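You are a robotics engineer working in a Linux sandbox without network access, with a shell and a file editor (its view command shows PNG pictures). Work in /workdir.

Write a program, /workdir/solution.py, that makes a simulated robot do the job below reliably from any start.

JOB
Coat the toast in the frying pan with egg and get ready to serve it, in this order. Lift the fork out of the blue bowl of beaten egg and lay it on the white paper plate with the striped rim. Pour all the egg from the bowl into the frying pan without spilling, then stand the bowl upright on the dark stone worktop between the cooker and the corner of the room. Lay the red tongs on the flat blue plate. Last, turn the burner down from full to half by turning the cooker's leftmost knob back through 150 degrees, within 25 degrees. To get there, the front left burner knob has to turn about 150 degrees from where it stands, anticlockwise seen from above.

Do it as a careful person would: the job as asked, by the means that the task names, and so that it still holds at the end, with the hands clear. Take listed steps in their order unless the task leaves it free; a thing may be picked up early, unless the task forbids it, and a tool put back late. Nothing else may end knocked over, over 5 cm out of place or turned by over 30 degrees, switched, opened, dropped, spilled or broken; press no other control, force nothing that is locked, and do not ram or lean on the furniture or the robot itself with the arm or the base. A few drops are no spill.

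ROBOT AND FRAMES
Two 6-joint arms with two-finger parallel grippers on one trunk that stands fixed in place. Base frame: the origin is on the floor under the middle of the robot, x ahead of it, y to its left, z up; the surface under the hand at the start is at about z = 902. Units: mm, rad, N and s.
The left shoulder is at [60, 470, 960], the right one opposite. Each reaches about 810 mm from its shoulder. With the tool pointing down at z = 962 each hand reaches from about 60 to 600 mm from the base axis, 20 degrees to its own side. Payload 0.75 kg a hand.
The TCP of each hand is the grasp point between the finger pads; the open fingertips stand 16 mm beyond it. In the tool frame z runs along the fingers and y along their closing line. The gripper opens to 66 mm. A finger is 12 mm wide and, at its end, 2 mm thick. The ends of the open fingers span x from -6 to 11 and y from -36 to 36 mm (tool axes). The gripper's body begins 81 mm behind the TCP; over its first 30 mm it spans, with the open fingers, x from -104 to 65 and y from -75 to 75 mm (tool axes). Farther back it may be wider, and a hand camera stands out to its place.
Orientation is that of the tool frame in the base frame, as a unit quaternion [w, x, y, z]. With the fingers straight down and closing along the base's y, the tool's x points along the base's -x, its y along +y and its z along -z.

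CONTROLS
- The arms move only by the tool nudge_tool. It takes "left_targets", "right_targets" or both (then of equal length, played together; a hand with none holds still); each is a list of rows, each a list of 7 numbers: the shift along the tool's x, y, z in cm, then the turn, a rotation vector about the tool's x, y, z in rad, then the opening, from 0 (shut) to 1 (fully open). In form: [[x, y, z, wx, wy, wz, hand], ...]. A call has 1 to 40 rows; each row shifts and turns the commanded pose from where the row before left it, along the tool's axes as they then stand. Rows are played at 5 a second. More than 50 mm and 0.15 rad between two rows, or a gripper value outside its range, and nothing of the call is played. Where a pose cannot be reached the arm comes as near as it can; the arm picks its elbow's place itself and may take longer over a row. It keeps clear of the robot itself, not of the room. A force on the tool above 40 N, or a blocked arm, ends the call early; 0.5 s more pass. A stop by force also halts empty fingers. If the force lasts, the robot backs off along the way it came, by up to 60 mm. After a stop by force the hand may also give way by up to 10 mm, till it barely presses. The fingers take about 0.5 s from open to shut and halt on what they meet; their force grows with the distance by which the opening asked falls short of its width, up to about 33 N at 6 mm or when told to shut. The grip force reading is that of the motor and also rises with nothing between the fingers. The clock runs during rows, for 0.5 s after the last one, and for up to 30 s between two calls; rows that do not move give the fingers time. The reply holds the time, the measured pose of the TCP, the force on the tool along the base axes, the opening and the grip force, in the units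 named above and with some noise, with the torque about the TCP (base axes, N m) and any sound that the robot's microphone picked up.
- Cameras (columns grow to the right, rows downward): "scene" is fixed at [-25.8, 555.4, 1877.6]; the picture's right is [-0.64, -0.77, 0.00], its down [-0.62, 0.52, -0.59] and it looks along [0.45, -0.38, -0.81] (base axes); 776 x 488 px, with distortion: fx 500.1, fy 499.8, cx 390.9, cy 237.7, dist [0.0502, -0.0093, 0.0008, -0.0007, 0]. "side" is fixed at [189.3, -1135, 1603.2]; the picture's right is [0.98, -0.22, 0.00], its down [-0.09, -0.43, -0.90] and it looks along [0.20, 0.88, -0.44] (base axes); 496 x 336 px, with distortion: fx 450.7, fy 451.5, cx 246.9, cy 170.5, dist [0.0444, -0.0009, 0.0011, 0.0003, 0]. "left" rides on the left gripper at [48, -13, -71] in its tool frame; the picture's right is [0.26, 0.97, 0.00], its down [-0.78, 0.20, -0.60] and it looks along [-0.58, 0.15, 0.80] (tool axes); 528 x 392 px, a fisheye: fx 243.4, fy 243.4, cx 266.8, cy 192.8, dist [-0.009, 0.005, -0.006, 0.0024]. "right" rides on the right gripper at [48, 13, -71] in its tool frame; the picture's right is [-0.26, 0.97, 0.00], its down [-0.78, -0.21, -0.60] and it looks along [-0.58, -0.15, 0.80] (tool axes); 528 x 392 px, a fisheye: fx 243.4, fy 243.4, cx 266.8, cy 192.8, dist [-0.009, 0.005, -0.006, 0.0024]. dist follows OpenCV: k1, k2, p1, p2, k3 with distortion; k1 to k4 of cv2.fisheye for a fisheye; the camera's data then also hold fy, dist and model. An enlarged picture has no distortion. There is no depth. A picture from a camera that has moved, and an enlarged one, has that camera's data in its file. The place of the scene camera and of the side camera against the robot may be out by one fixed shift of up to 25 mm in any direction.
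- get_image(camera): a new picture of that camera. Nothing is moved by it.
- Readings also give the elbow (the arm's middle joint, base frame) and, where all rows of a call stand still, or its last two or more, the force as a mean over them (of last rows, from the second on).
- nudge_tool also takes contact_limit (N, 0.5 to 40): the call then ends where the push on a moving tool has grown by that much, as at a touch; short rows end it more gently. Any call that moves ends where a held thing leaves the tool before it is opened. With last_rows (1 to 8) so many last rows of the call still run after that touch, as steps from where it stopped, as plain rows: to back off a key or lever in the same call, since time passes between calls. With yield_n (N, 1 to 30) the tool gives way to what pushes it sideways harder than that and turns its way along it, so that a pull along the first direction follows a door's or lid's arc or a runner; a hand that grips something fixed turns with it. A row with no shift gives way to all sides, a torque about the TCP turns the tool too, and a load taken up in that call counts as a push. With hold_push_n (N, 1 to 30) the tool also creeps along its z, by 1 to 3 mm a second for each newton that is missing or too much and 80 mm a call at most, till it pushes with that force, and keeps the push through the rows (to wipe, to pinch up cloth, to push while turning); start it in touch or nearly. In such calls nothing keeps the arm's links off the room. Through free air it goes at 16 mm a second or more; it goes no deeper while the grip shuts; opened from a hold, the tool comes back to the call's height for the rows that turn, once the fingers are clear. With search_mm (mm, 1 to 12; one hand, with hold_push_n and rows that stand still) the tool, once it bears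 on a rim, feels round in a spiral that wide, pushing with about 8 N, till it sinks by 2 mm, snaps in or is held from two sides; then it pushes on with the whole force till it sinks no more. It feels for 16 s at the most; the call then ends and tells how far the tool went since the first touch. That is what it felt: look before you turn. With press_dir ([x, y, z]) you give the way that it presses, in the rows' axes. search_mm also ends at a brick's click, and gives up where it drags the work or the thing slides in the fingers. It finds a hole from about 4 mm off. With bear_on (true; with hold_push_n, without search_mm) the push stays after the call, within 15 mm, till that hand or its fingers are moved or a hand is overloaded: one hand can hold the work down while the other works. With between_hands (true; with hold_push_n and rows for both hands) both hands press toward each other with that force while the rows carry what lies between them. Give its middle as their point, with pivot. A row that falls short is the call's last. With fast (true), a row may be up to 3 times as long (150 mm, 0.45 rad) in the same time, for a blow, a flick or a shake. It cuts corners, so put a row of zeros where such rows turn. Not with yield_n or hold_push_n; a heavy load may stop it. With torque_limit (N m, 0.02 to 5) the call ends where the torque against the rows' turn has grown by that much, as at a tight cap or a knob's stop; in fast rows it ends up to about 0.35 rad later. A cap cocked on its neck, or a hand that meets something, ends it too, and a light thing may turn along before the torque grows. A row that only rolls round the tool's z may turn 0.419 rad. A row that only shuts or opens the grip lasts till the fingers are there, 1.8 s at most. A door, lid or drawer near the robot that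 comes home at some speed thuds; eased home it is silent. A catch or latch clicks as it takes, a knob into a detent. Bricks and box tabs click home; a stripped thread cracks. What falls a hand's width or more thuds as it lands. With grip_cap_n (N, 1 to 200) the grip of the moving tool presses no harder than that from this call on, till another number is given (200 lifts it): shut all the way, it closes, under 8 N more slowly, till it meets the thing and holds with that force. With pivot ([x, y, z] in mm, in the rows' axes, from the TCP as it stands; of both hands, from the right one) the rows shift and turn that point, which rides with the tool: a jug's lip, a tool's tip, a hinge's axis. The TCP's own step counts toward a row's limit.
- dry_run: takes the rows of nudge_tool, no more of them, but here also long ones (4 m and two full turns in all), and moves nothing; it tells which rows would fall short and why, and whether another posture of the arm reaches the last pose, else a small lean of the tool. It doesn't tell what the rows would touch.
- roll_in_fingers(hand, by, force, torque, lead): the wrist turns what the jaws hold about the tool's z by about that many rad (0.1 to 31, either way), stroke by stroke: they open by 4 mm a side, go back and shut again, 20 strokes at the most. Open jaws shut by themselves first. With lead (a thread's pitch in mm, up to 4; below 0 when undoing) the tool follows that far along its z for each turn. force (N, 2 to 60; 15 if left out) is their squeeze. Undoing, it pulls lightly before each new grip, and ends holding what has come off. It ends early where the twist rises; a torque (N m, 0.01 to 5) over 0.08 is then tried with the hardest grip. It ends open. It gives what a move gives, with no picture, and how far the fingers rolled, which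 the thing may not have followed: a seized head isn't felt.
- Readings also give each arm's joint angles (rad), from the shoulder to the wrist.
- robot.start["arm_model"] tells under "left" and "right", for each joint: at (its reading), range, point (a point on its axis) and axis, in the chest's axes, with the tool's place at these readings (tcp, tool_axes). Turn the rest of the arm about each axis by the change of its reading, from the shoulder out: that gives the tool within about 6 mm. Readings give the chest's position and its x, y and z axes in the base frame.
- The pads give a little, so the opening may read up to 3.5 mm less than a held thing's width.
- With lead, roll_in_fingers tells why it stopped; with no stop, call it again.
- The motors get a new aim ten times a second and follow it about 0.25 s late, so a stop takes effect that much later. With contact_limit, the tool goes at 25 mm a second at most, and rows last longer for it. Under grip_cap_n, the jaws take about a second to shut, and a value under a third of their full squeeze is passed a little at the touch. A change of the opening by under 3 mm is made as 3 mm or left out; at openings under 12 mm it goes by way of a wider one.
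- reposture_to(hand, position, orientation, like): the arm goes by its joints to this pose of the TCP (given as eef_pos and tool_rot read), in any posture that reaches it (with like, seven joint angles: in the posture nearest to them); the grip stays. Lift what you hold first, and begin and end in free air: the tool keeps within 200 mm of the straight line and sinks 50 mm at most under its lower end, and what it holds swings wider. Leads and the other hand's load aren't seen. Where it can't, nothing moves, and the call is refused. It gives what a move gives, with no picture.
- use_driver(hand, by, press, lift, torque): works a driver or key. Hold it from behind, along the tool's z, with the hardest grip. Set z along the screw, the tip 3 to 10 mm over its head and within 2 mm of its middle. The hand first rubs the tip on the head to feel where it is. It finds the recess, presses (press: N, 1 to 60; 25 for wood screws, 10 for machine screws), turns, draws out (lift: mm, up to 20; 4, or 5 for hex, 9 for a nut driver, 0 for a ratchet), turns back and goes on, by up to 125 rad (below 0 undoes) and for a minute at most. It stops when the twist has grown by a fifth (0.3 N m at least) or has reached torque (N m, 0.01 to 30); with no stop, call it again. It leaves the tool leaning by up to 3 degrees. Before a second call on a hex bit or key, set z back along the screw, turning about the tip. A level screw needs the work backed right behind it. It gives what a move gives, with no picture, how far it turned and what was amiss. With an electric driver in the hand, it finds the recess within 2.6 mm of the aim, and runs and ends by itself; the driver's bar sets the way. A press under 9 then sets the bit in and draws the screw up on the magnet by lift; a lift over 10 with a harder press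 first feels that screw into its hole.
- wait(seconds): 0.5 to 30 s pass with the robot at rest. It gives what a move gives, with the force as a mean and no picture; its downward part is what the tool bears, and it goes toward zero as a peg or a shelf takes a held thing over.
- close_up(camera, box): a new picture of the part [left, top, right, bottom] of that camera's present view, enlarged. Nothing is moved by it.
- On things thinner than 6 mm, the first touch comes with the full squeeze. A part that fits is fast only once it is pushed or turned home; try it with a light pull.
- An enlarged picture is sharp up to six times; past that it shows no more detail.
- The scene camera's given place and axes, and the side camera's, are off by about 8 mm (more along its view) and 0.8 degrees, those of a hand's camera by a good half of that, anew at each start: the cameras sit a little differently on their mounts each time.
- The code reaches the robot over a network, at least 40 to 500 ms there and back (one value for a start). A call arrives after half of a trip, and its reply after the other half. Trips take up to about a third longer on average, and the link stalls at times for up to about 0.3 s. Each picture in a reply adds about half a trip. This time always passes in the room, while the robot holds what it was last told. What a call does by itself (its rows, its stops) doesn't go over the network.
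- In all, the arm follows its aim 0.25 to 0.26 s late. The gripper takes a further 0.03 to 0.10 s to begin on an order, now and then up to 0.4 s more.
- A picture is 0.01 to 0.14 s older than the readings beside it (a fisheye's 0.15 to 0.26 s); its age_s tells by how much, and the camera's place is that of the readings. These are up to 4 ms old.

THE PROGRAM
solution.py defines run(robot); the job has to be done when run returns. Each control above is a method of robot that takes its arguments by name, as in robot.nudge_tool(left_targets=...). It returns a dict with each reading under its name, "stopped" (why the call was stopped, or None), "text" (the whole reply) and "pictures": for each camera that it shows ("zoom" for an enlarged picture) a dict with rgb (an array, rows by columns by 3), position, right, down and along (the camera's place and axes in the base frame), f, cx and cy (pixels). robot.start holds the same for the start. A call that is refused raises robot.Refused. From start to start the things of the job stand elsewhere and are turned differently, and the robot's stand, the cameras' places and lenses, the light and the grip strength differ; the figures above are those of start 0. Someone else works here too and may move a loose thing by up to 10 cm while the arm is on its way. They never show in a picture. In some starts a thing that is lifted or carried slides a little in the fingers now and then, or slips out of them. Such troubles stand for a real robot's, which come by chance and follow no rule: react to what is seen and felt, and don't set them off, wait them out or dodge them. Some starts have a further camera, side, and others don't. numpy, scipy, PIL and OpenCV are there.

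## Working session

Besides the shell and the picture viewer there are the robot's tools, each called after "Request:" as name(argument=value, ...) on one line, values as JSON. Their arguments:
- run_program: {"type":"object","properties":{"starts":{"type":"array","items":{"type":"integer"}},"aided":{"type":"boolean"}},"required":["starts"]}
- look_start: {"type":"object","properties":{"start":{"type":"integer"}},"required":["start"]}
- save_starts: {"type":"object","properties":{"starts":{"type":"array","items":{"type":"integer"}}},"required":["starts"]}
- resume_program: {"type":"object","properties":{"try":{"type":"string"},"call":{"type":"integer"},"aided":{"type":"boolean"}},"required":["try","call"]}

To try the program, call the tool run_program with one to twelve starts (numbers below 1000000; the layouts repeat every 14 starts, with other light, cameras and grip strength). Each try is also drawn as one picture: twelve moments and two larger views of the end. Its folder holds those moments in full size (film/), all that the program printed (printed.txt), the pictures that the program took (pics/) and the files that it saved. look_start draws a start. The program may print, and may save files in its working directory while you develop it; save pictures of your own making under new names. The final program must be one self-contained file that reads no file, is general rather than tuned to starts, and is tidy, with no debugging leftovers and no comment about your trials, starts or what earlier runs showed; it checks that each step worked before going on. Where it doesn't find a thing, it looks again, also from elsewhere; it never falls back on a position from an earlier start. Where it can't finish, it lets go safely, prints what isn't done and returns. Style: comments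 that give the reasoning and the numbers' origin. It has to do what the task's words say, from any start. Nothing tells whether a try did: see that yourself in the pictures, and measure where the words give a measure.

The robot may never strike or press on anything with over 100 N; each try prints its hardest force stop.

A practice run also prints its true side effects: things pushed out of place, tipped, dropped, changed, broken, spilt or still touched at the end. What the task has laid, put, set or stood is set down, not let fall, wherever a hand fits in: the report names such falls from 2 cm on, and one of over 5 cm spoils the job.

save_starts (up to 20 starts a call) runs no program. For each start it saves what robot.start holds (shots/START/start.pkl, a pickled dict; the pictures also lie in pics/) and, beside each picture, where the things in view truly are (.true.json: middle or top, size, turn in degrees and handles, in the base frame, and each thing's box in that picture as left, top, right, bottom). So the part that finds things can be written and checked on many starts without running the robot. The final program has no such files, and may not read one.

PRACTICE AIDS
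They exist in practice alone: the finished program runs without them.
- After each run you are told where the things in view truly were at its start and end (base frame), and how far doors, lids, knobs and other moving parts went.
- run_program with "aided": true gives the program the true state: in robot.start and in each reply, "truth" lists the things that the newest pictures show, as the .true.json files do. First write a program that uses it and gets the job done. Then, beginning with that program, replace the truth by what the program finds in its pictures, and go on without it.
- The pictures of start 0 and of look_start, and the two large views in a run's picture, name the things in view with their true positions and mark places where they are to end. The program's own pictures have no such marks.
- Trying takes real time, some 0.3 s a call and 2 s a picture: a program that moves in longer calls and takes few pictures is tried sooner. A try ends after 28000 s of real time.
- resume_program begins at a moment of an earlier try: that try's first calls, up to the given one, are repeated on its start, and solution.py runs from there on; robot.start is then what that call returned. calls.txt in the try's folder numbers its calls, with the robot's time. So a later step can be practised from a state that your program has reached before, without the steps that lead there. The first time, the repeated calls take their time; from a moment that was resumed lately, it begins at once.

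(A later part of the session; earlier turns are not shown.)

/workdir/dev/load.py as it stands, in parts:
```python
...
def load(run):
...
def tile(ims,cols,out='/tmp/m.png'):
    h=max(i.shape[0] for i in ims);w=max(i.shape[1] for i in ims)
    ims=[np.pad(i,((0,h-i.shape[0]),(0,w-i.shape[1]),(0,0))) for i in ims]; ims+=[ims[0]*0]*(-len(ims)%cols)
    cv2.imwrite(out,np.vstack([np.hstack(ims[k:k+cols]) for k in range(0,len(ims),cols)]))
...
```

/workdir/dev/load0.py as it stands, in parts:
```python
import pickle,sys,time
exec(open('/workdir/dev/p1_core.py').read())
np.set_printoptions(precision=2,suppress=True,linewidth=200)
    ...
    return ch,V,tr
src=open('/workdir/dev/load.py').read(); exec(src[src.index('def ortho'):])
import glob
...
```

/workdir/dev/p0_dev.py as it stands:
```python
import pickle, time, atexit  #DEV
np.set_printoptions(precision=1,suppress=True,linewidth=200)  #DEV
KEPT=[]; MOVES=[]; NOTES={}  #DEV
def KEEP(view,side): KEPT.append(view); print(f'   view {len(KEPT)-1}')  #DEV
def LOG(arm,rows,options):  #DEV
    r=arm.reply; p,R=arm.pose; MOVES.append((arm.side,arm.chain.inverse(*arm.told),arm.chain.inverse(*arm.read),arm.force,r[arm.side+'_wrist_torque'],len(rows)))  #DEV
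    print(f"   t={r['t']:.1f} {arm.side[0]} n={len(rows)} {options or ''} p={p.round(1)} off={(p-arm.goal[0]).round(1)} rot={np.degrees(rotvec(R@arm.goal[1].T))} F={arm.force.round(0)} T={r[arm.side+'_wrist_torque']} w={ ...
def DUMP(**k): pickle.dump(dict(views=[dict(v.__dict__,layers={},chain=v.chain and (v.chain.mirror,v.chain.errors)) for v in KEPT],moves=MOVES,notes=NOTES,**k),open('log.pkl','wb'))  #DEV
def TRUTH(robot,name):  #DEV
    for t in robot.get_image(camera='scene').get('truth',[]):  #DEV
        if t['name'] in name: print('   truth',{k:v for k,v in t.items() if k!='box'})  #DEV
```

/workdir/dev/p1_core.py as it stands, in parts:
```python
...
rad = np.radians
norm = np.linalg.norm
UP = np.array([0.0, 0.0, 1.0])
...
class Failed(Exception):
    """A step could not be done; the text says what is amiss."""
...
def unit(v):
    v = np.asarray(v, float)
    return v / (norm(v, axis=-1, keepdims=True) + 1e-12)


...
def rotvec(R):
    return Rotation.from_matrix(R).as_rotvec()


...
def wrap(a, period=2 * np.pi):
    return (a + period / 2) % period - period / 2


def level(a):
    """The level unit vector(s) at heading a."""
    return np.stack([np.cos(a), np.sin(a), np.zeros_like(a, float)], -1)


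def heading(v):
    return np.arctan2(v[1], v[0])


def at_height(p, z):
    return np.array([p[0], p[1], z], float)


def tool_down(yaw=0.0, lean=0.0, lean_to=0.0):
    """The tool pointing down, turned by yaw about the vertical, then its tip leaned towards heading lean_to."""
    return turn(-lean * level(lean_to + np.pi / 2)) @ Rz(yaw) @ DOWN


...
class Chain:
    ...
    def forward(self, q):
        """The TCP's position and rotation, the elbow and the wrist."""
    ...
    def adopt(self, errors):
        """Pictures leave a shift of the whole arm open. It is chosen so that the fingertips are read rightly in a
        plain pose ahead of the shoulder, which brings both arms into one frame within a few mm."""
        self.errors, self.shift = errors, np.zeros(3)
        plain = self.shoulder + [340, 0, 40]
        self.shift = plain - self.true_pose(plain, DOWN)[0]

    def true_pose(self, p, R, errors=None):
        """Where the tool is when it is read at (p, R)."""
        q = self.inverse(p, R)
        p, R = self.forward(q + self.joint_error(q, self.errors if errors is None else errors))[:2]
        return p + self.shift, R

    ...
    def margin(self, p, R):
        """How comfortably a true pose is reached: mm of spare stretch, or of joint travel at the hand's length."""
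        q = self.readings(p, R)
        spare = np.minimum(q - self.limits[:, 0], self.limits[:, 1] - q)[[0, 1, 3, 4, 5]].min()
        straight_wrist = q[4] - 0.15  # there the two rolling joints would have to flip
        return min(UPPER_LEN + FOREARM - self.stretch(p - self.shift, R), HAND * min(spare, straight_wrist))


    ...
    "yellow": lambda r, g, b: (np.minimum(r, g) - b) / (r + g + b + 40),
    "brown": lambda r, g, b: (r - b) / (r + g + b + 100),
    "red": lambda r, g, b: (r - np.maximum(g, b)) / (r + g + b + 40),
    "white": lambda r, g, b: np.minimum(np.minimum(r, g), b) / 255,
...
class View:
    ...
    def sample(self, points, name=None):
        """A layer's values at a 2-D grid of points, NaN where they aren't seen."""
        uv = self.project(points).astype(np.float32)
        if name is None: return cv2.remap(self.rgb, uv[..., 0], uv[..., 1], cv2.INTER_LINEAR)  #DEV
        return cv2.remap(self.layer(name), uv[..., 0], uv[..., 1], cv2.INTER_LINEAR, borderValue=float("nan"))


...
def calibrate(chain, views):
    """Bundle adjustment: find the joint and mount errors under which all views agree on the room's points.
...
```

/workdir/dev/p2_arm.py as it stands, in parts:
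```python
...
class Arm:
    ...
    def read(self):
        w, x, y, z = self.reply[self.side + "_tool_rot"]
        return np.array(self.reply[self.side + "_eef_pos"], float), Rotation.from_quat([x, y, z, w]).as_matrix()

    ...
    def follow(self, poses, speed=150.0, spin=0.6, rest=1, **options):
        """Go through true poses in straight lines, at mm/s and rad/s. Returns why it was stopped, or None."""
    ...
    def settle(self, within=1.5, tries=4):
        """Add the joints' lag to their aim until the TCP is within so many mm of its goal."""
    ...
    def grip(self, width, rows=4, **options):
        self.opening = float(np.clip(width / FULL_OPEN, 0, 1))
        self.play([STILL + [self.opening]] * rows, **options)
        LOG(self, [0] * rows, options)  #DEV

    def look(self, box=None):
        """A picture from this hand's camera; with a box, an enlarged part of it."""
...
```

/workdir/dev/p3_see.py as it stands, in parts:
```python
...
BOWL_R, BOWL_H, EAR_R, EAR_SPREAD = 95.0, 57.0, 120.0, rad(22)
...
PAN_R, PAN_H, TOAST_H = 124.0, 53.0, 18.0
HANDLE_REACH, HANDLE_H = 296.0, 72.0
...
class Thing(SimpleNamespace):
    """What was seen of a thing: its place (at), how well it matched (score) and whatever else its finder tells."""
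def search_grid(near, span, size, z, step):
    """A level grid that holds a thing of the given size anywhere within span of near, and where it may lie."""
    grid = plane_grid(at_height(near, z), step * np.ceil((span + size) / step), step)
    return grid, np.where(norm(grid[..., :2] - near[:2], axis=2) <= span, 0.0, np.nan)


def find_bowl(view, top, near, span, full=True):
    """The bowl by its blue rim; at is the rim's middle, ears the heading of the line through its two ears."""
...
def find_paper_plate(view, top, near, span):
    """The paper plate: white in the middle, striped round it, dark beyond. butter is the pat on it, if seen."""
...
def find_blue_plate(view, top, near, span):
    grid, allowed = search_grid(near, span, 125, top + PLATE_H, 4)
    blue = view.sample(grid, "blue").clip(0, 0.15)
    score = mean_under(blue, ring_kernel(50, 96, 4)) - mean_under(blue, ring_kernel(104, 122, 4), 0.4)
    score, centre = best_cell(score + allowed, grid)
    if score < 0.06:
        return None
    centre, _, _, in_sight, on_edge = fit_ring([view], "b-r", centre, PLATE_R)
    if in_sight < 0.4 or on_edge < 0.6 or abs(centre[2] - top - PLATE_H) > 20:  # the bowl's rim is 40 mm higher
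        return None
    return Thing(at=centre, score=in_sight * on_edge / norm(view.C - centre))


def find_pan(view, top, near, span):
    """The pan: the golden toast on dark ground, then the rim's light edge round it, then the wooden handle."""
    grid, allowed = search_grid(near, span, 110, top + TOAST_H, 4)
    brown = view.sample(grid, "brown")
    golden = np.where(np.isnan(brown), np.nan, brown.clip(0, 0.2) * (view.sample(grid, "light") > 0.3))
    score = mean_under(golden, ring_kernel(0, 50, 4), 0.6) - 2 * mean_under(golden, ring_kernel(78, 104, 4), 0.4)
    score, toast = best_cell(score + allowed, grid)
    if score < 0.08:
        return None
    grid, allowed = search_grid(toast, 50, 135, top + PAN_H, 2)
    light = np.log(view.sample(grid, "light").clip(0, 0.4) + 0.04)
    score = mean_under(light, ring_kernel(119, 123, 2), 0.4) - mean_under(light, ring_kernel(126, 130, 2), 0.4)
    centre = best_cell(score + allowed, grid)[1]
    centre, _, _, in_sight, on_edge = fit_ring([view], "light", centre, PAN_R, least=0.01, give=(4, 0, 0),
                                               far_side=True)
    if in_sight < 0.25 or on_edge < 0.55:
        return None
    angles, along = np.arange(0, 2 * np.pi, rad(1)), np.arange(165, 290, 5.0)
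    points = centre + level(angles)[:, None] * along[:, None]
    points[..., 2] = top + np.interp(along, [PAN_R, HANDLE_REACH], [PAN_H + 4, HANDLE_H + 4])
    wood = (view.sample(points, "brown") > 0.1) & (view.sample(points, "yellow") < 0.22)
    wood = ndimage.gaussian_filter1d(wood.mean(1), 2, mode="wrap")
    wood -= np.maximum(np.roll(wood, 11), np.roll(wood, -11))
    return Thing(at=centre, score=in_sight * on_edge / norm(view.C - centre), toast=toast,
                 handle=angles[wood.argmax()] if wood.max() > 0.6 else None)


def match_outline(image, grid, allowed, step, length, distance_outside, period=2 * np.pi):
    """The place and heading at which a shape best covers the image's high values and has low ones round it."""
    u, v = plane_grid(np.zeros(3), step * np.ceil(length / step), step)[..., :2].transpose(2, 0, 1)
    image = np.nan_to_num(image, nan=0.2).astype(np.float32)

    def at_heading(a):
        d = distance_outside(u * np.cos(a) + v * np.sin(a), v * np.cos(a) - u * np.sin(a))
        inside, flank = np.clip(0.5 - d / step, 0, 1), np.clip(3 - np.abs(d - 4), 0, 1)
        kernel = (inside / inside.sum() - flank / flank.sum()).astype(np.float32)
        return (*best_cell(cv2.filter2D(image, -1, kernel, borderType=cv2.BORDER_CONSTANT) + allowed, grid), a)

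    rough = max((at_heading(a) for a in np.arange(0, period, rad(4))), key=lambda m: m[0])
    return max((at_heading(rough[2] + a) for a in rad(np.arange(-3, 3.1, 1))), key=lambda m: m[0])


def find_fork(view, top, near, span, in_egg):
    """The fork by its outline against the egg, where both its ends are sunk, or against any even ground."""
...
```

View /tmp/m.png

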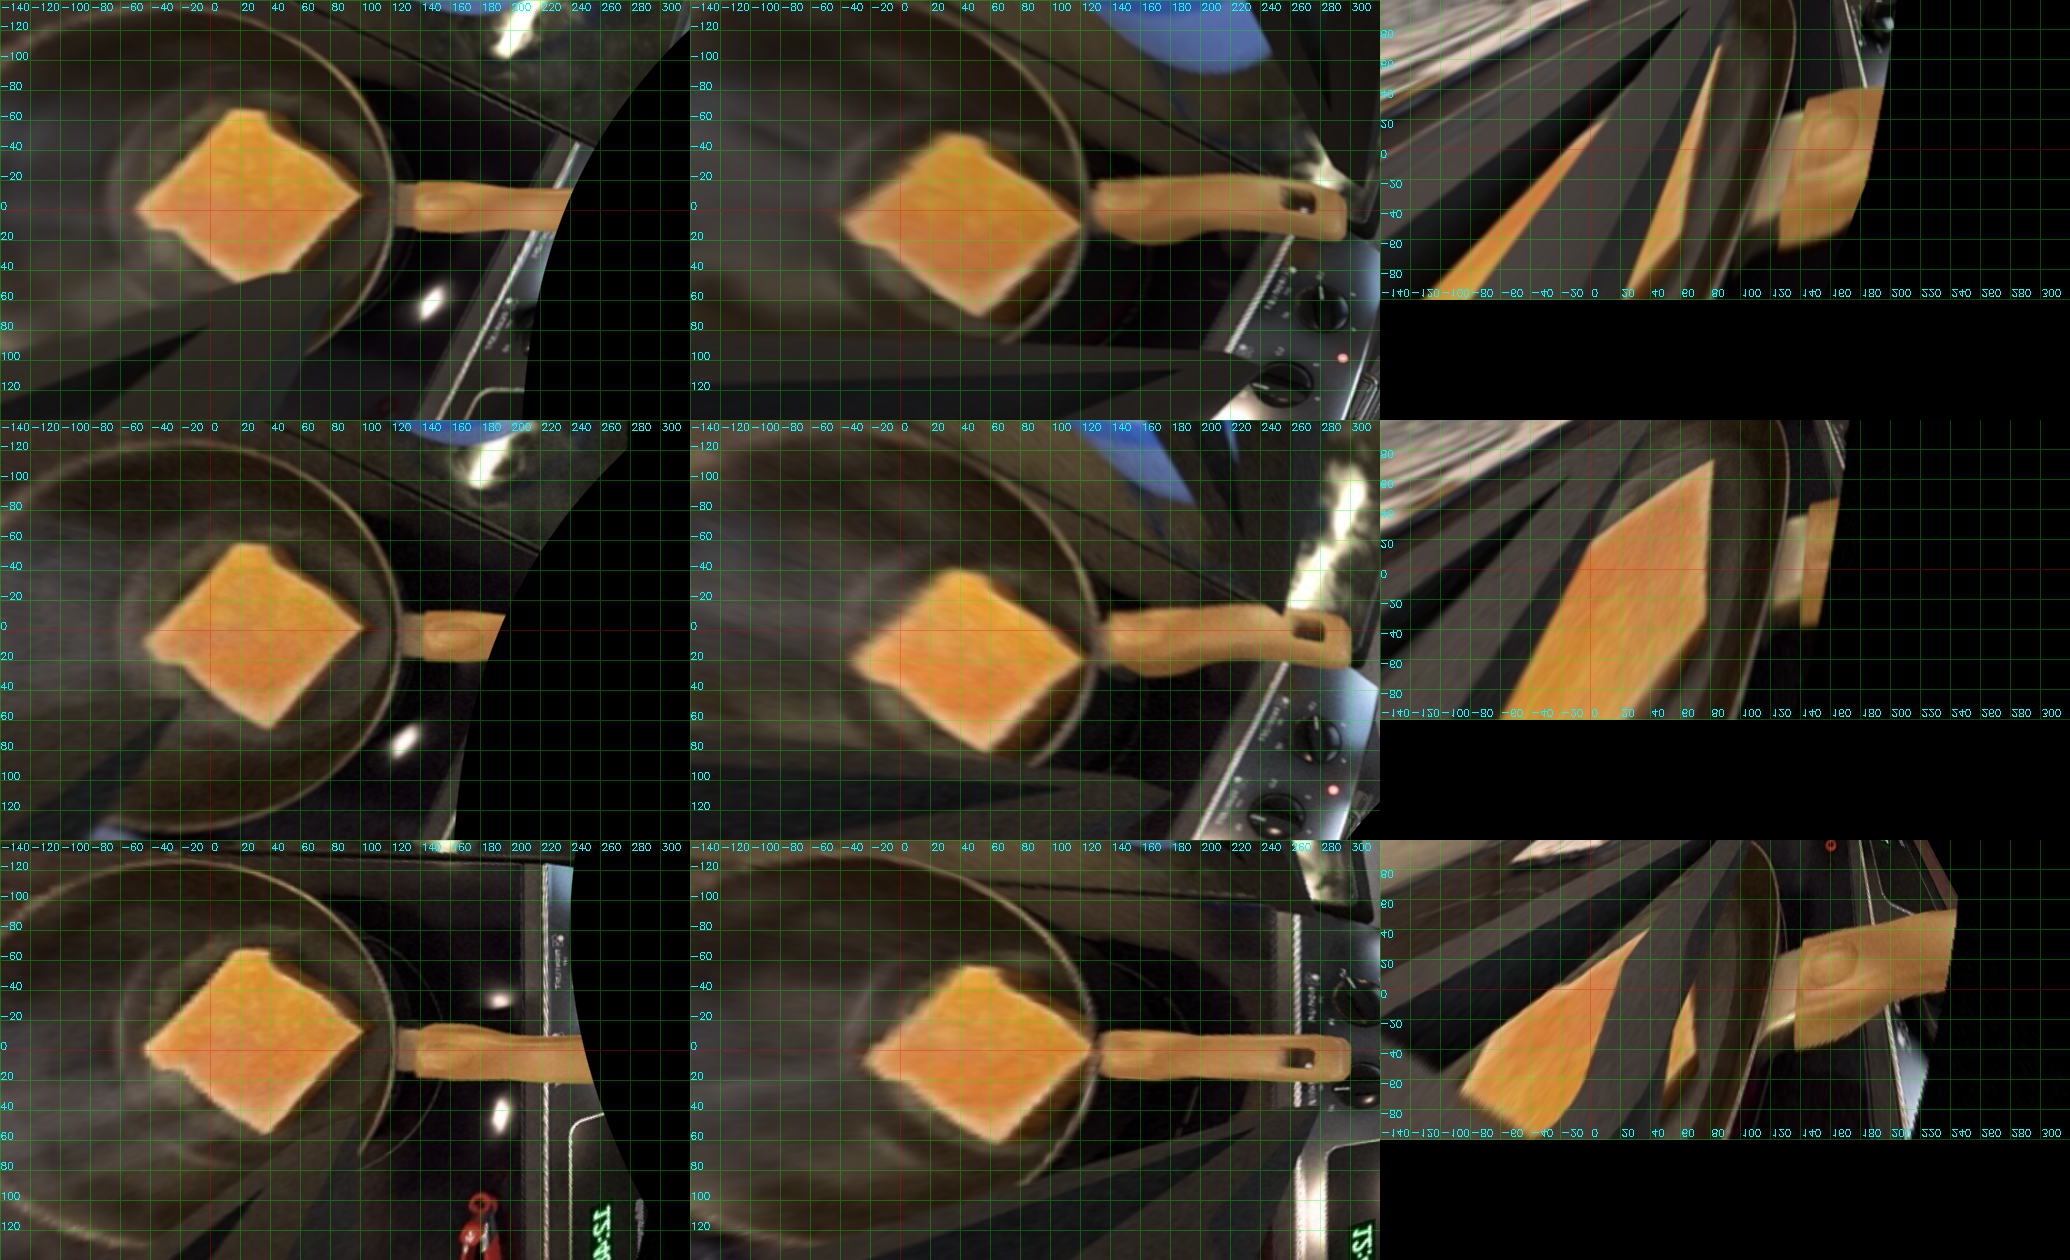

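```bash
cd /workdir; python3 - <<'E'
s=open('dev/p1_core.py').read()
s=s.replace('''    "brown": lambda r, g, b: (r - b) / (r + g + b + 100),
''','''    "golden": lambda r, g, b: np.minimum(r - b, 3 * (r - g) - 1.5 * (g - b)) / (r + g + b + 100),  # toast, wood
''')
open('dev/p1_core.py','w').write(s)
s=open('dev/p3_see.py').read()
s=s.replace('''    brown = view.sample(grid, "brown")
    golden = np.where(np.isnan(brown), np.nan, brown.clip(0, 0.2) * (view.sample(grid, "light") > 0.3))
''','''    golden = view.sample(grid, "golden").clip(0, 0.15) * (view.sample(grid, "light") > 0.3)
''')
s=s.replace('''    if score < 0.08:
        return None
    grid, allowed = search_grid(toast''','''    if score < 0.06:
        return None
    grid, allowed = search_grid(toast''')
a=s.index("    if in_sight < 0.25 or on_edge < 0.55:"); b=s.index('def match_outline')
s=s[:a]+'''    if in_sight < 0.25 or on_edge < 0.55 or abs(centre[2] - top - PAN_H) > 20:
        return None
    return Thing(at=centre, score=in_sight * on_edge / norm(view.C - centre), toast=toast)


def handle_line(pan, headings, along):
    """Points on the middle line of the pan's handle, were it at these headings."""
    rise = np.interp(along, [PAN_R, HANDLE_REACH], [0, HANDLE_H - PAN_H])
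    return pan.at + level(np.asarray(headings))[..., None, :] * along[:, None] + UP * rise[:, None]


def find_handle(view, pan):
    """The heading of the pan's wooden handle."""
    angles = np.arange(0, 2 * np.pi, rad(0.5))
    wood = view.sample(handle_line(pan, angles, np.arange(150, 290, 4.0)) + 4 * UP, "golden") > 0.05
    wood = ndimage.gaussian_filter1d(wood.mean(1), 5, mode="wrap")
    wood -= (np.roll(wood, 22) + np.roll(wood, -22)) / 2
    return Thing(yaw=angles[wood.argmax()], score=wood.max()) if wood.max() > 0.35 else None


'''+s[b:]
s=s.replace("then the rim's light edge round it, then the wooden handle.","then the rim's light edge round it.")
open('dev/p3_see.py','w').write(s)
E
cat > dev/p4_look.py <<'E'


# ---------------------------------------------------------------- looking round

SURFACE = 902.0  # the task's figure; the worktop's height is then measured
# The left hand's round (the right one's is its mirror image): place, and yaw, lean and the lean's heading in
# degrees. It stays 200 mm above the surface, and turns and leans every way so that each joint's error shows.
ROUND = [((330, 130, 230), (0, 0, 0)), ((400, 90, 230), (-20, 20, -20)), ((470, 60, 210), (-40, 35, -40)),
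         ((440, 170, 220), (-10, 40, -85)), ((450, 260, 210), (-60, 0, 0)), ((460, 270, 200), (0, 0, 0)),
         ((450, 300, 220), (55, 10, 0)), ((480, 330, 190), (-10, 40, -10)), ((440, 430, 220), (10, 35, 70)),
         ((480, 520, 210), (10, 10, 10)), ((380, 400, 250), (0, 0, 0))]
GAZE = unit([-0.31, 0.0, 0.95])  # in the tool's axes: where the camera sees most beside and between the fingers


def look_round(arm, shift=(0, 0, 0)):
    views, m = [], -arm.chain.mirror
    for (x, y, z), (yaw, lean, lean_to) in ROUND:
        place = np.array([x, m * y, SURFACE + z]) + shift
        arm.follow([(place, tool_down(m * rad(yaw), rad(lean), m * rad(lean_to)))], speed=200, spin=0.7)
        views.append(arm.look())
    return views


def get_bearings(arm):
    """Calibrate an arm on a round of pictures, and on a second round if too few points of the room fit."""
    views = []
    for shift in (0, 0, 0), (-30, 20, 20), (-15, -20, 40):
        views += look_round(arm, shift)
        fitting = calibrate(arm.chain, views)
        print(arm.side, fitting, np.degrees(arm.chain.errors[:6]).round(2).tolist(), arm.chain.errors[6:9])  #DEV
        if (fitting >= 12).sum() >= 8 and np.abs(arm.chain.errors[:6]).max() < rad(12):
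            arm.goal = arm.chain.true_pose(*arm.told)
            return views
        arm.chain.adopt(np.zeros(12))
        for view in views:
            view.place()
    raise Failed(f"the {arm.side} camera's pictures don't fit together")


def best_of(things):
    return max((t for t in things if t), key=lambda t: t.score, default=None)


def viewpoint(arm, target, distance, yaw=None, lean=0.0):
    """A pose that shows the target from a distance, leaning outward no more than the arm's reach asks."""
    outward = heading(target - arm.chain.shoulder)
    camera = np.array([48.0, 13 * arm.chain.mirror, -71.0])
    for lean in np.arange(lean, rad(70), rad(5)):
        R = tool_down(outward if yaw is None else yaw, lean, outward)
        p = target - R @ (camera + distance * GAZE)
        if arm.chain.margin(p, R) > 30:
            return p, R
    raise Failed("it lies out of reach")
E
cat > dev/build.py <<'E'
import sys,glob,re
# build.py main.py [final]
parts=['dev/p1_core.py','dev/p0_dev.py']+sorted(glob.glob('dev/p[2-8]*.py'))+[sys.argv[1]]
s=''.join(open(p).read() for p in parts)
if 'final' in sys.argv: s=''.join(l for l in s.splitlines(True) if not l.rstrip().endswith('#DEV'))
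compile(s,'solution.py','exec'); open('solution.py','w').write(s)
E
cat > dev/x1.py <<'E'

def run(robot):
    try: run2(robot)
    finally: DUMP()
def run2(robot):
    L=Arm(robot,'left'); Rr=Arm(robot,'right')
    V=get_bearings(L); n=np.array([520,200.,0])
    bowl=best_of(find_bowl(v,SURFACE,n,450) for v in V); top=bowl.at[2]-BOWL_H
    paper=best_of(find_paper_plate(v,top,n,500) for v in V); pan=best_of(find_pan(v,top,n,450) for v in V)
    handle=best_of(find_handle(v,pan) for v in V)
    print(bowl,paper,pan,handle,sep='\n')
    L.follow([viewpoint(L,bowl.at,190)]); v=L.look()
    bowl=find_bowl(v,top,bowl.at,150); top=bowl.at[2]-BOWL_H; fork=find_fork(v,top,bowl.at,45,True); print(bowl,fork)
    R=tool_down(wrap(fork.yaw,np.pi)); g=at_height(fork.at,top+27)
    L.follow([(g+85*UP,R)]); v=L.look(); print(find_bowl(v,top,bowl.at,150)); fork=find_fork(v,top,bowl.at,45,True); print(fork)
    R=tool_down(wrap(fork.yaw,np.pi)); g=at_height(fork.at,top+27)
    L.opening=30/66; L.follow([(g+30*UP,R)],speed=80); L.settle(); L.follow([(g,R)],speed=50); L.settle(); L.look()
    L.grip(0); L.look(); L.follow([(g+110*UP,R)],speed=80); L.look(); TRUTH(robot,['salad fork'])
    away=unit(at_height(paper.at-paper.butter,0)); yaw=wrap(heading(away)+np.pi/2,np.pi)
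    t=at_height(paper.at+12*away,top+33); R=tool_down(yaw)
    L.follow([(t+130*UP,R)]); v=L.look(); print(find_paper_plate(v,top,paper.at,150))
    L.follow([(t+40*UP,R)],speed=80); L.settle();  v=L.look(); print(find_paper_plate(v,top,paper.at,150))
    for d in (15,8,4,0,-3,-6):
        L.follow([(t+d*UP,R)],speed=40,rest=2)
    TRUTH(robot,['salad fork'])
    L.grip(22); L.follow([(t+100*UP,R)],speed=80); L.opening=1; L.follow([viewpoint(L,paper.at,190)]); v=L.look(); print(find_paper_plate(v,top,paper.at,150),find_fork(v,top,paper.at,45,False))
    V=get_bearings(Rr)
    print(best_of(find_blue_plate(v,top,np.array([520,-250,0.]),300) for v in V), best_of(find_pan(v,top,n,450) for v in V))
    NOTES.update(bowl=bowl.__dict__,paper=paper.__dict__,pan=pan.__dict__,handle=handle.__dict__,top=top)
    for a in (L,Rr): print(a.side,'STATE',a.chain.errors.tolist(),a.told[0].tolist(),rotvec(a.told[1]).tolist(),a.trim.tolist())
E
python3 dev/build.py dev/x1.py
```

```text
(no output)
```

Request:
run_program(starts=[3], aided=true)

```text
start 3: the program ran to its end; ended at 84 s after 74 calls; force stops 0; side effects: none; picture: runs/008_start3/film.png
truly, at the start (base frame, mm): salad fork middle [564.0, 267.0, 930.0], turned -6.0 degrees; paper plate middle [536.0, 539.0, 923.0], turned 93.0 degrees; plastic bowl middle [565.0, 266.0, 943.0], turned -16.0 degrees; frying pan middle [516.0, 25.0, 955.0], turned 155.0 degrees; corner worktop top [700.0, 410.0, 914.0], turned -90.0 degrees; tongs middle [465.0, -285.0, 929.0], turned -90.0 degrees; side plate middle [608.0, -330.0, 924.0], turned -93.0 degrees; front left burner knob middle [350.0, 52.0, 901.0], turned to 300.0 degrees (shut 0.0, open 300.0); rear right burner knob middle [350.0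, -443.0, 901.0], turned to 0.0 degrees (shut 0.0, open 300.0); front right burner knob middle [350.0, -532.0, 901.0], turned to 0.0 degrees (shut 0.0, open 300.0); oven dial middle [339.0, -335.0, 899.0], turned to 0.0 degrees (shut 0.0, open 280.0); rear left burner knob middle [350.0, -37.0, 901.0], turned to 0.0 degrees (shut 0.0, open 300.0)
truly, at the end (base frame, mm): salad fork middle [532.0, 550.0, 940.0], turned 26.0 degrees; paper plate middle [536.0, 539.0, 923.0], turned 93.0 degrees; plastic bowl middle [565.0, 266.0, 943.0], turned -16.0 degrees; frying pan middle [516.0, 25.0, 955.0], turned 155.0 degrees; corner worktop top [700.0, 410.0, 914.0], turned -90.0 degrees; tongs middle [465.0, -285.0, 929.0], turned -90.0 degrees; side plate middle [608.0, -330.0, 924.0], turned -93.0 degrees; front left burner knob middle [350.0, 52.0, 901.0], turned to 300.0 degrees (shut 0.0, open 300.0); butter pat middle [556.0, 513.0, 921.0]; steel carafe middle [376.0, 734.0, 980.0], turned -32.0 degrees; rear right burner knob middle [350.0, -443.0, 901.0], turned to 0.0 degrees (shut 0.0, open 300.0); right cancel button middle [631.0, 781.0, 966.0], slid to -0.0 (shut 0.0, open 2.0); oven dial middle [339.0, -335.0, 899.0], turned to 0.0 degrees (shut 0.0, open 280.0); coffee maker lid middle [364.0, 744.0, 1143.0], turned to -0.0 degrees (shut 0.0, open 95.0); left cancel button middle [627.0, 802.0, 966.0], slid to -0.0 (shut 0.0, open 2.0); right toaster lever middle [701.0, 774.0, 1010.0], slid to -0.0 (shut 0.0, open 52.0)
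truly, parts that move: front left burner knob turns from 0 (shut) to 300 (open) degrees: 300 at the start, 300 to 300 on the way, 300 at the end; rear right burner knob turns from 0 (shut) to 300 (open) degrees: 0 at the start, 0 to 0 on the way, 0 at the end; front right burner knob turns from 0 (shut) to 300 (open) degrees: 0 at the start, 0 to 0 on the way, 0 at the end; oven dial turns from 0 (shut) to 280 (open) degrees: 0 at the start, 0 to 0 on the way, 0 at the end; rear left burner knob turns from 0 (shut) to 300 (open) degrees: 0 at the start, 0 to 0 on the way, 0 at the end; coffee maker switch slides from 0 (shut) to 16 (open) mm: 0 at the start, 0 to 0 on the way, 0 at the end; coffee maker lid turns from 0 (shut) to 95 (open) degrees: -0 at the start, -0 to -0 on the way, -0 at the end; right browning dial turns from 0 (shut) to 250 (open) degrees: 100 at the start, 100 to 100 on the way, 100 at the end
 0.14, -0.05] w=66.0 g=0.1 
   view 21
   t=68.6 r n=7  p=[ 446.3 -167.4 1107.1] off=[  6.3   2.6 -14.9] rot=[-1.5  1.   0.2] F=[18.  9.  6.] T=[-0.02, -0.29, -0.18] w=66.0 g=0.0 
   view 22
   t=71.1 r n=9  p=[ 451.1 -261.  1112.3] off=[ 1.1 -1.   0.3] rot=[-0.2 -0.   0. ] F=[-10.  -4.  -6.] T=[0.22, -0.2, -0.01] w=66.0 g=0.2 
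   view 23
   t=73.5 r n=9  p=[ 460.2 -269.7 1105.6] off=[0.2 0.3 3.6] rot=[-0.1 -0.5  0.5] F=[3. 2. 7.] T=[-0.19, 0.27, 0.0] w=66.0 g=0.0 
   view 24
   t=75.8 r n=8  p=[ 454.  -296.3 1110.4] off=[  4.    3.7 -11.6] rot=[-0.8  1.7  0.2] F=[19. 10. 11.] T=[-0.08, 0.31, 0.03] w=66.0 g=0.2 
   view 25
   t=78.4 r n=10  p=[ 483.1 -327.2 1081.8] off=[  3.1   2.8 -10.2] rot=[-0.9  1.2 -0.4] F=[14.  7.  7.] T=[-0.18, 0.29, -0.08] w=66.0 g=0.0 
   view 26
   t=80.5 r n=7  p=[ 438.3 -427.8 1123.5] off=[-1.7  2.2  1.5] rot=[-0.   0.1  0.7] F=[-14.  -6.  -9.] T=[0.2, -0.22, 0.22] w=66.0 g=0.0 
   view 27
   t=82.1 r n=5  p=[ 479.6 -518.5 1111.9] off=[-0.4  1.5 -0.1] rot=[-0.1  0.  -0.1] F=[-17.   2. -11.] T=[-0.17, -0.28, -0.05] w=66.0 g=0.1 
   view 28
   t=84.0 r n=6  p=[ 385.9 -400.7 1145.7] off=[ 5.9 -0.7 -6.3] rot=[-0.3  0.8  0.1] F=[16.  2.  9.] T=[-0.01, -0.33, 0.01] w=66.0 g=0.0 
   view 29
right [55 39 63 55 49 47 56 53 46 37 47] [-0.0, 0.32, -2.49, 1.02, -3.34, -4.05] [-2.1 -2.8  3.6]
Thing(at=array([ 606.2, -328. ,  935.5]), score=np.float64(0.0025444561022204605)) Thing(at=array([591. ,  -5.8, 967.2]), score=np.float64(0.002269407956703473), toast=array([588. ,  -8. , 935.5]))
left STATE [7.158819423339037e-08, -0.0018052400914167716, -0.026720391633226256, -0.02493501357190771, 0.03643847671938947, 0.041331342954672015, -7.786090778059712, 6.783534308579941, 5.3629993717766755, 0.0017842845152535528, -0.0017505043658108705, -0.0010444684679203303] [521.2226339355786, 550.8131186939296, 1054.0856221094057] [-0.15971863308791592, 3.0726815650332533, 0.004711609561753072] [0.007884678347221036, -0.0453060360346918, 0.01725423022624284, -0.019977745462339765, -0.010746245603216575, 0.009607904323723049]
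right STATE [-1.9278193307780116e-08, 0.0055657310996664305, -0.043484199683491716, 0.017848564127363752, -0.05829804745203469, -0.07065145824008541, -2.072994548688083, -2.847738899048277, 3.6086128389314718, -0.0026934215761903637, 0.002016908021096437, -0.001094919905415778] [381.8232923172131, -399.60083450519477, 1156.9413751060313] [-8.488927543643228e-17, 3.1247946184658475, 0.005744087953353327] [0.0, 0.0, 0.0, 0.0, 0.0, 0.0]
```

```bash
cd /workdir; sed -n 22,75p runs/008_start3/printed.txt | grep -v "^   view" | cut -c1-260; cat > dev/show.py <<'E'
exec(open('/workdir/dev/load.py').read())
V,d=load(sys.argv[1]); ims=[]
for i in map(int,sys.argv[3:]):
    im=V[i].rgb[...,::-1].copy(); im=cv2.resize(im,(int(im.shape[1]*392/im.shape[0]),392),interpolation=cv2.INTER_AREA); cv2.putText(im,str(i),(3,14),0,0.5,(0,255,255),1); ims.append(im)
tile(ims,int(sys.argv[2]))
E
python3 dev/show.py 008_start3 4 11 12 13 14 15 16 17 18
```

```text
left [ 76  72  30  58  68 113  69  95 107  76 139] [0.0, -0.1, -1.53, -1.43, 2.09, 2.37] [-7.8  6.8  5.4]
Thing(at=array([567.2, 266.1, 973.7]), score=np.float64(0.0022824523651616994), ears=np.float64(2.792526803190927))
Thing(at=array([536.9, 539. , 928.3]), score=np.float64(0.003629606527622404), butter=array([548.9, 515. , 926.3]))
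Thing(at=array([597. , -10.3, 969.7]), score=np.float64(0.0020388664231565435), toast=array([596. , -12. , 934.7]))
Thing(yaw=np.float64(2.6965336943312392), score=np.float64(0.6893805095149964))
   t=29.8 l n=9  p=[ 542.2  292.8 1080. ] off=[-2.2  3.5  0.3] rot=[-0.5  0.8  0.1] F=[-22.   8. -10.] T=[0.21, 0.42, 0.03] w=66.0 g=0.1 
Thing(at=array([567.9, 266. , 974.5]), score=np.float64(0.002599499892849862), ears=np.float64(2.8623399732707004)) Thing(at=array([562.9, 268. , 939.5]), score=np.float64(0.7545666098594666), yaw=np.float64(6.161012259539983))
   t=31.6 l n=4  p=[ 562.2  269.8 1027.5] off=[-0.7  1.7 -2.1] rot=[-0.4  0.2 -0.2] F=[-29.  10. -13.] T=[-0.14, -0.43, -0.04] w=66.0 g=0.1 
Thing(at=array([569. , 266. , 974.4]), score=np.float64(0.0028432932025531286), ears=np.float64(2.897246558310587))
Thing(at=array([564.9, 267. , 939.5]), score=np.float64(0.7568714022636414), yaw=np.float64(6.178465552059926))
   t=33.6 l n=5  p=[565.5 267.  955.2] off=[  0.6  -0.  -19.3] rot=[ 0.3  2.5 -0.2] F=[ 32. -11.   5.] T=[0.15, 0.43, -0.05] w=29.9 g=0.1 
   t=34.7 l n=3  p=[565.1 267.1 976.1] off=[0.2 0.  1.5] rot=[-0.3 -0.   0.3] F=[ 32. -12.   7.] T=[0.1, 0.44, -0.03] w=29.9 g=0.2 
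   t=35.7 l n=2  p=[564.7 267.  975.5] off=[-0.2 -0.1  0.9] rot=[-0.2 -0.3  0.1] F=[ 24. -10.   5.] T=[0.07, 0.44, 0.0] w=29.9 g=0.1 
   t=37.3 l n=5  p=[564.2 266.9 944.8] off=[-0.7 -0.1  0.3] rot=[-0.2 -0.4 -0.1] F=[ 29. -11.   5.] T=[0.02, 0.46, 0.03] w=29.9 g=0.1 
   t=38.9 l n=4  p=[564.3 267.1 945.3] off=[-0.6  0.1  0.7] rot=[ 0.2 -0.5 -0.2] F=[ 8. -3.  1.] T=[-0.29, -0.3, -0.02] w=7.4 g=32.9 
   t=41.2 l n=8  p=[ 555.   270.9 1065. ] off=[-9.9  3.9 10.5] rot=[-0.5 -1.7  0.2] F=[-13.   5.  -5.] T=[-0.12, -0.4, 0.04] w=7.4 g=32.5 
   truth {'name': 'salad fork', 'centre': [551.0, 273.0, 1043.0], 'size': [136.0, 22.0, 24.0], 'yaw': -6.0, 'tilt': 1, 'foot_top_z': [1031.0, 1056.0]}
   t=44.1 l n=11  p=[ 531.2  550.5 1078.9] off=[-0.3  0.8 -1.6] rot=[-0.2 -0.2  0. ] F=[ -8.  -1. -10.] T=[0.17, -0.4, 0.03] w=7.4 g=32.3 
None
   t=46.2 l n=7  p=[531.9 549.7 989.1] off=[ 0.4 -0.1 -1.5] rot=[-0.2 -0.1 -0.3] F=[23.  4.  4.] T=[-0.12, 0.42, -0.05] w=7.4 g=32.8 
   t=47.3 l n=2  p=[531.6 550.  989.9] off=[ 0.1  0.3 -0.6] rot=[ 0.1 -0.   0.2] F=[19.  4.  1.] T=[-0.1, -0.15, 0.0] w=7.4 g=33.1 
None
   t=49.2 l n=6  p=[529.2 549.7 967.3] off=[-2.4 -0.   1.8] rot=[ 0.1 -0.   0.2] F=[21.  4.  3.] T=[-0.17, 0.48, -0.07] w=7.4 g=33.1 
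   t=50.4 l n=3  p=[529.4 549.4 962.1] off=[-2.1 -0.4  3.5] rot=[ 0.  -0.3  0.1] F=[18.  4.  3.] T=[-0.17, 0.45, 0.01] w=7.4 g=33.0 
   t=51.5 l n=3  p=[529.6 549.5 960.1] off=[-2.  -0.3  5.5] rot=[ 0.2 -0.5  0.1] F=[17.  4.  4.] T=[-0.19, 0.44, -0.02] w=7.4 g=33.4 
   t=52.7 l n=3  p=[529.3 549.3 957.1] off=[-2.2 -0.5  6.5] rot=[ 0.2 -0.6  0.1] F=[16.  3.  4.] T=[-0.14, 0.42, 0.03] w=7.4 g=33.1 
   t=53.8 l n=3  p=[530.  549.4 955.7] off=[-1.5 -0.4  8.2] rot=[ 0.1 -0.8  0.1] F=[13.  3.  4.] T=[-0.18, 0.45, 0.0] w=7.4 g=32.8 
   t=55.0 l n=3  p=[529.9 549.4 954. ] off=[-1.7 -0.4  9.5] rot=[ 0.3 -1.   0.1] F=[17.  4.  9.] T=[-0.19, 0.6, 0.0] w=7.4 g=33.4 
   truth {'name': 'salad fork', 'centre': [532.0, 550.0, 940.0], 'size': [136.0, 22.0, 24.0], 'yaw': 26.0, 'tilt': 1, 'foot_top_z': [927.0, 952.0]}
   t=56.6 l n=4  p=[529.7 549.3 953.6] off=[-1.9 -0.5  9.1] rot=[ 0.3 -0.9  0.1] F=[13.  3.  5.] T=[-0.09, 0.43, -0.02] w=22.3 g=0.1 
   t=58.8 l n=8  p=[ 529.4  549.8 1056.3] off=[-2.2  0.   5.7] rot=[ 0.2 -1.   0.2] F=[-14.  -2. -11.] T=[0.07, -0.46, -0.07] w=22.3 g=0.0 
   t=60.1 l n=4  p=[ 524.4  550.1 1037.6] off=[ 0.1 -0.2 -0.3] rot=[0.1 0.3 0.4] F=[24.  4.  8.] T=[-0.13, 0.43, 0.0] w=66.0 g=0.1 
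Thing(at=array([536.9, 540. , 928.1]), score=np.float64(0.0035592955839689375), butter=array([548.9, 518. , 926.1])) Thing(at=array([534.9, 552. , 939.5]), score=np.float64(0.6237083077430725), yaw=np.float64(0.4537856055185257))
   t=63.3 r n=10  p=[ 327.7 -131.2 1131.7] off=[-2.3 -1.2 -0.3] rot=[-0.8  0.   0. ] F=[-13. -17. -16.] T=[0.31, -0.09, 0.14] w=66.0 g=0.0 
   t=64.9 r n=5  p=[ 397.4  -89.4 1130.8] off=[-2.6  0.6 -1.2] rot=[-0.9  0.  -0.1] F=[ -9. -13.  -6.] T=[-0.18, 0.35, -0.04] w=66.0 g=0.0 
   t=66.6 r n=5  p=[ 469.1  -59.2 1116.3] off=[-0.9  0.8  4.3] rot=[-0.3 -0.4 -0.2] F=[1. 3. 7.] T=[-0.29, 0.14, -0.05] w=66.0 g=0.1 
   t=68.6 r n=7  p=[ 446.3 -167.4 1107.1] off=[  6.3   2.6 -14.9] rot=[-1.5  1.   0.2] F=[18.  9.  6.] T=[-0.02, -0.29, -0.18] w=66.0 g=0.0 
   t=71.1 r n=9  p=[ 451.1 -261.  1112.3] off=[ 1.1 -1.   0.3] rot=[-0.2 -0.   0. ] F=[-10.  -4.  -6.] T=[0.22, -0.2, -0.01] w=66.0 g=0.2 
   t=73.5 r n=9  p=[ 460.2 -269.7 1105.6] off=[0.2 0.3 3.6] rot=[-0.1 -0.5  0.5] F=[3. 2. 7.] T=[-0.19, 0.27, 0.0] w=66.0 g=0.0 
```

View /tmp/m.png

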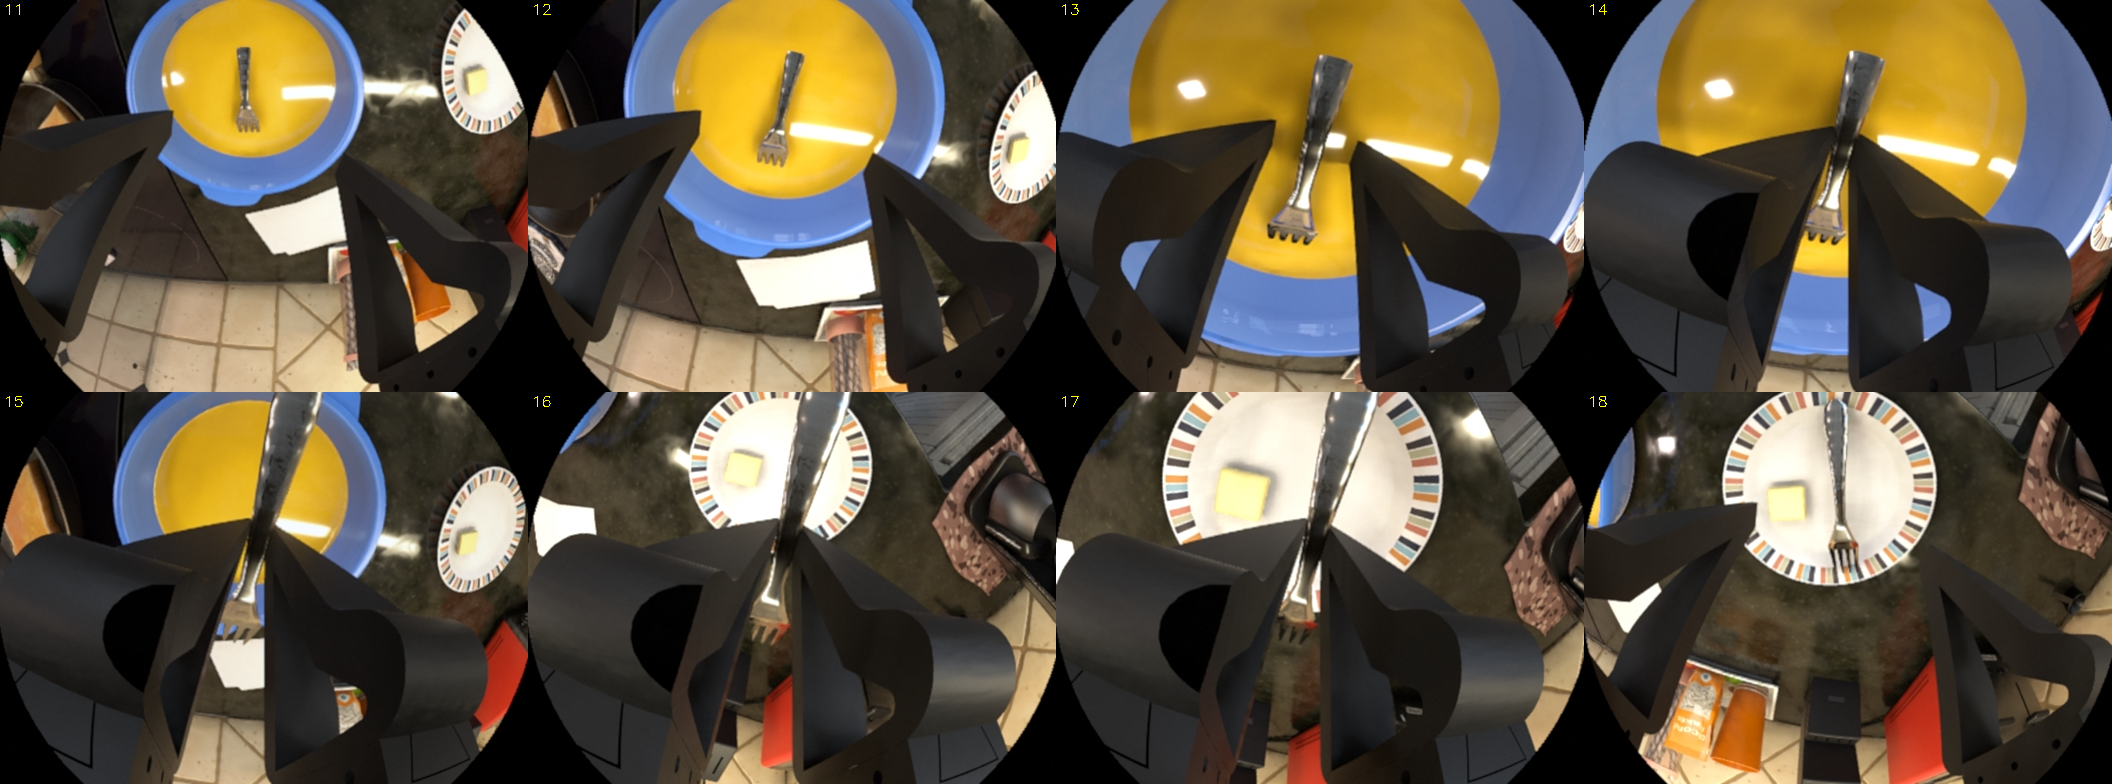

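```bash
cd /workdir; cat > /tmp/a.py <<'E'
exec(open('/workdir/dev/load.py').read())
np.set_printoptions(precision=2,suppress=True)
V,d=load('008_start3'); prev={}
for side,qt,qr,F,T,n in d['moves']:
    if side in prev:
        ch=d['ch'][side]; p,R,e,w=ch.forward(qr); r=level(ch.mirror*qr[0])
        print(side[0],'dq',np.degrees(qr-prev[side]).round(0),'lag',np.degrees(qt-qr),'lev',round(r@(e-ch.shoulder)),round(r@(w-e)),round(r@(p-w)))
    prev[side]=qr
E
python3 /tmp/a.py
```

```text
l dq [  1.   3.  -3. -11. -18. -21.] lag [ 0.05  0.14  0.78 -0.11 -0.88 -0.38] lev 169 277 61
l dq [ -6.   0.   8.   7. -26. -24.] lag [ 0.17  0.23  0.96 -0.07 -1.01  0.02] lev 171 290 118
l dq [-21. -12.  21.  39.   7.   5.] lag [ 0.3  -1.3   0.04 -0.21  0.21  0.57] lev 115 299 65
l dq [  3.   8. -21. -34.  31. -43.] lag [ 0.55  0.34 -0.39 -0.9   0.52  0.03] lev 155 285 5
l dq [-2.  1.  0. -0. -1. 58.] lag [ 0.34  0.09  0.73 -0.6  -0.38  0.39] lev 158 286 5
l dq [ -1. -10.  14.  -4. -11.  53.] lag [ 0.65 -1.44  0.47 -0.96 -0.3   0.52] lev 110 291 31
l dq [ -3. -17.  34.  -6. -47. -63.] lag [ 0.39 -1.18  0.23 -0.85 -0.3   0.32] lev 23 299 126
l dq [  2.   9. -19. -25.  48.  13.] lag [ 0.47  0.69 -0.83 -0.99  0.89  0.63] lev 69 298 -1
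l dq [-30.   5. -10.  35.  -5. -26.] lag [ 0.56  0.11 -0.63 -1.01  0.36  0.55] lev 94 294 38
l dq [18. -9.  3.  0. 16.  8.] lag [ 1.17 -1.56  0.74 -0.82 -0.01  1.04] lev 49 286 1
l dq [  8.  28. -25.   2. -14. -16.] lag [ 0.6   0.26 -0.3  -0.78 -0.6   0.25] lev 186 291 38
l dq [  2.  17. -21.  -1.  13.  16.] lag [ 0.33  1.2  -2.65 -0.51  1.42  0.38] lev 250 286 5
l dq [  0.  -1.  15.   0. -12.   1.] lag [ 0.26 -2.56  0.92 -0.66 -0.75  0.37] lev 248 300 -3
l dq [ 0. -3.  1. -0. -1.  1.] lag [ 0.36 -2.54  1.17 -0.89 -0.91  0.13] lev 239 299 6
l dq [ 0. -0.  1. -0. -1. -0.] lag [ 0.36 -2.17  0.69 -0.94 -0.5   0.05] lev 238 299 6
l dq [ 0. -1.  7. -0. -6. -0.] lag [ 0.33 -1.96  0.2  -0.91 -0.11  0.18] lev 236 300 7
l dq [ 0. -0. -0. -0.  0.  0.] lag [ 0.22 -1.95  0.27 -0.55 -0.18  0.16] lev 236 300 7
l dq [ -0.   7. -37.   0.  28.   0.] lag [ 0.31  1.08 -2.8  -0.77  1.23 -0.03] lev 258 265 11
l dq [-32. -20.  34.   0. -12.   0.] lag [ 0.58 -2.15  0.24 -1.18 -0.15  0.24] lev 184 291 6
l dq [  0.  -2.  21.  -0. -18.  -0.] lag [ 0.45 -2.6   0.99 -1.14 -0.62  0.55] lev 176 299 5
l dq [ 0. -0. -0. -0.  0.  1.] lag [ 0.44 -2.59  0.87 -1.05 -0.45  0.36] lev 175 299 5
l dq [-0. -0.  4.  0. -4. -0.] lag [ 0.46 -2.02  0.42 -1.06 -0.56  0.37] lev 175 297 5
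l dq [-0.  0.  1.  0. -1. -0.] lag [ 0.47 -1.84  0.47 -1.17 -0.56  0.42] lev 175 296 6
l dq [ 0. -0.  0. -0. -1.  0.] lag [ 0.42 -1.63  0.53 -1.05 -0.6   0.37] lev 175 296 7
l dq [ 0. -0.  1. -0. -1.  0.] lag [ 0.41 -1.45  0.43 -1.05 -0.56  0.37] lev 175 295 7
l dq [-0.  0.  0.  0. -0. -0.] lag [ 0.45 -1.36  0.61 -1.16 -0.6   0.44] lev 175 295 8
l dq [ 0. -0.  1. -0. -1.  0.] lag [ 0.4  -1.11  0.46 -1.04 -0.47  0.38] lev 174 294 9
l dq [ 0.  0. -0.  0.  0.  0.] lag [ 0.39 -1.16  0.47 -1.04 -0.54  0.37] lev 175 294 9
l dq [ -0.  -0. -19.   0.  20.   0.] lag [ 0.5  -1.41  0.22 -1.14 -0.05  0.36] lev 173 297 9
l dq [ -0.  -1.   5.  -0.  -3. -18.] lag [ 0.38 -2.84  1.31 -1.03 -0.96  0.07] lev 170 299 4
r dq [  1.   4.  -4. -11. -17. -21.] lag [-0.53 -0.31  0.32  0.66 -0.79 -0.3 ] lev 172 279 59
r dq [ -6.   0.   7.   7. -26. -23.] lag [-0.39 -0.2   1.1   0.83 -0.88 -0.46] lev 174 291 117
r dq [-21. -12.  21.  39.   8.   5.] lag [-0.26 -2.17  0.78  0.9  -0.16 -0.08] lev 119 299 63
r dq [  3.   8. -21. -34.  32. -44.] lag [ 0.09 -0.21  0.38  0.21 -0.23  0.15] lev 158 285 3
r dq [-1.  0.  1. -0. -2. 58.] lag [-0.16 -0.    0.71  0.32 -0.32  0.39] lev 158 287 5
r dq [ -1. -10.  14.  -4. -11.  54.] lag [-0.2  -1.98  0.61 -0.02 -0.47  0.08] lev 112 292 29
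r dq [ -3. -17.  34.  -7. -47. -62.] lag [-0.6  -1.63  0.37  1.21 -0.42 -1.31] lev 26 299 125
r dq [  1.   9. -19. -24.  49.  12.] lag [-0.4   0.3  -0.06 -0.03 -0.15  0.42] lev 71 298 -4
r dq [-30.   4. -10.  34.  -6. -25.] lag [-0.29  0.11 -0.16  0.2   0.03 -0.4 ] lev 94 293 38
r dq [18. -9.  4.  1. 16.  8.] lag [ 0.25 -1.35  0.3   0.14  0.16  0.41] lev 48 287 0
```

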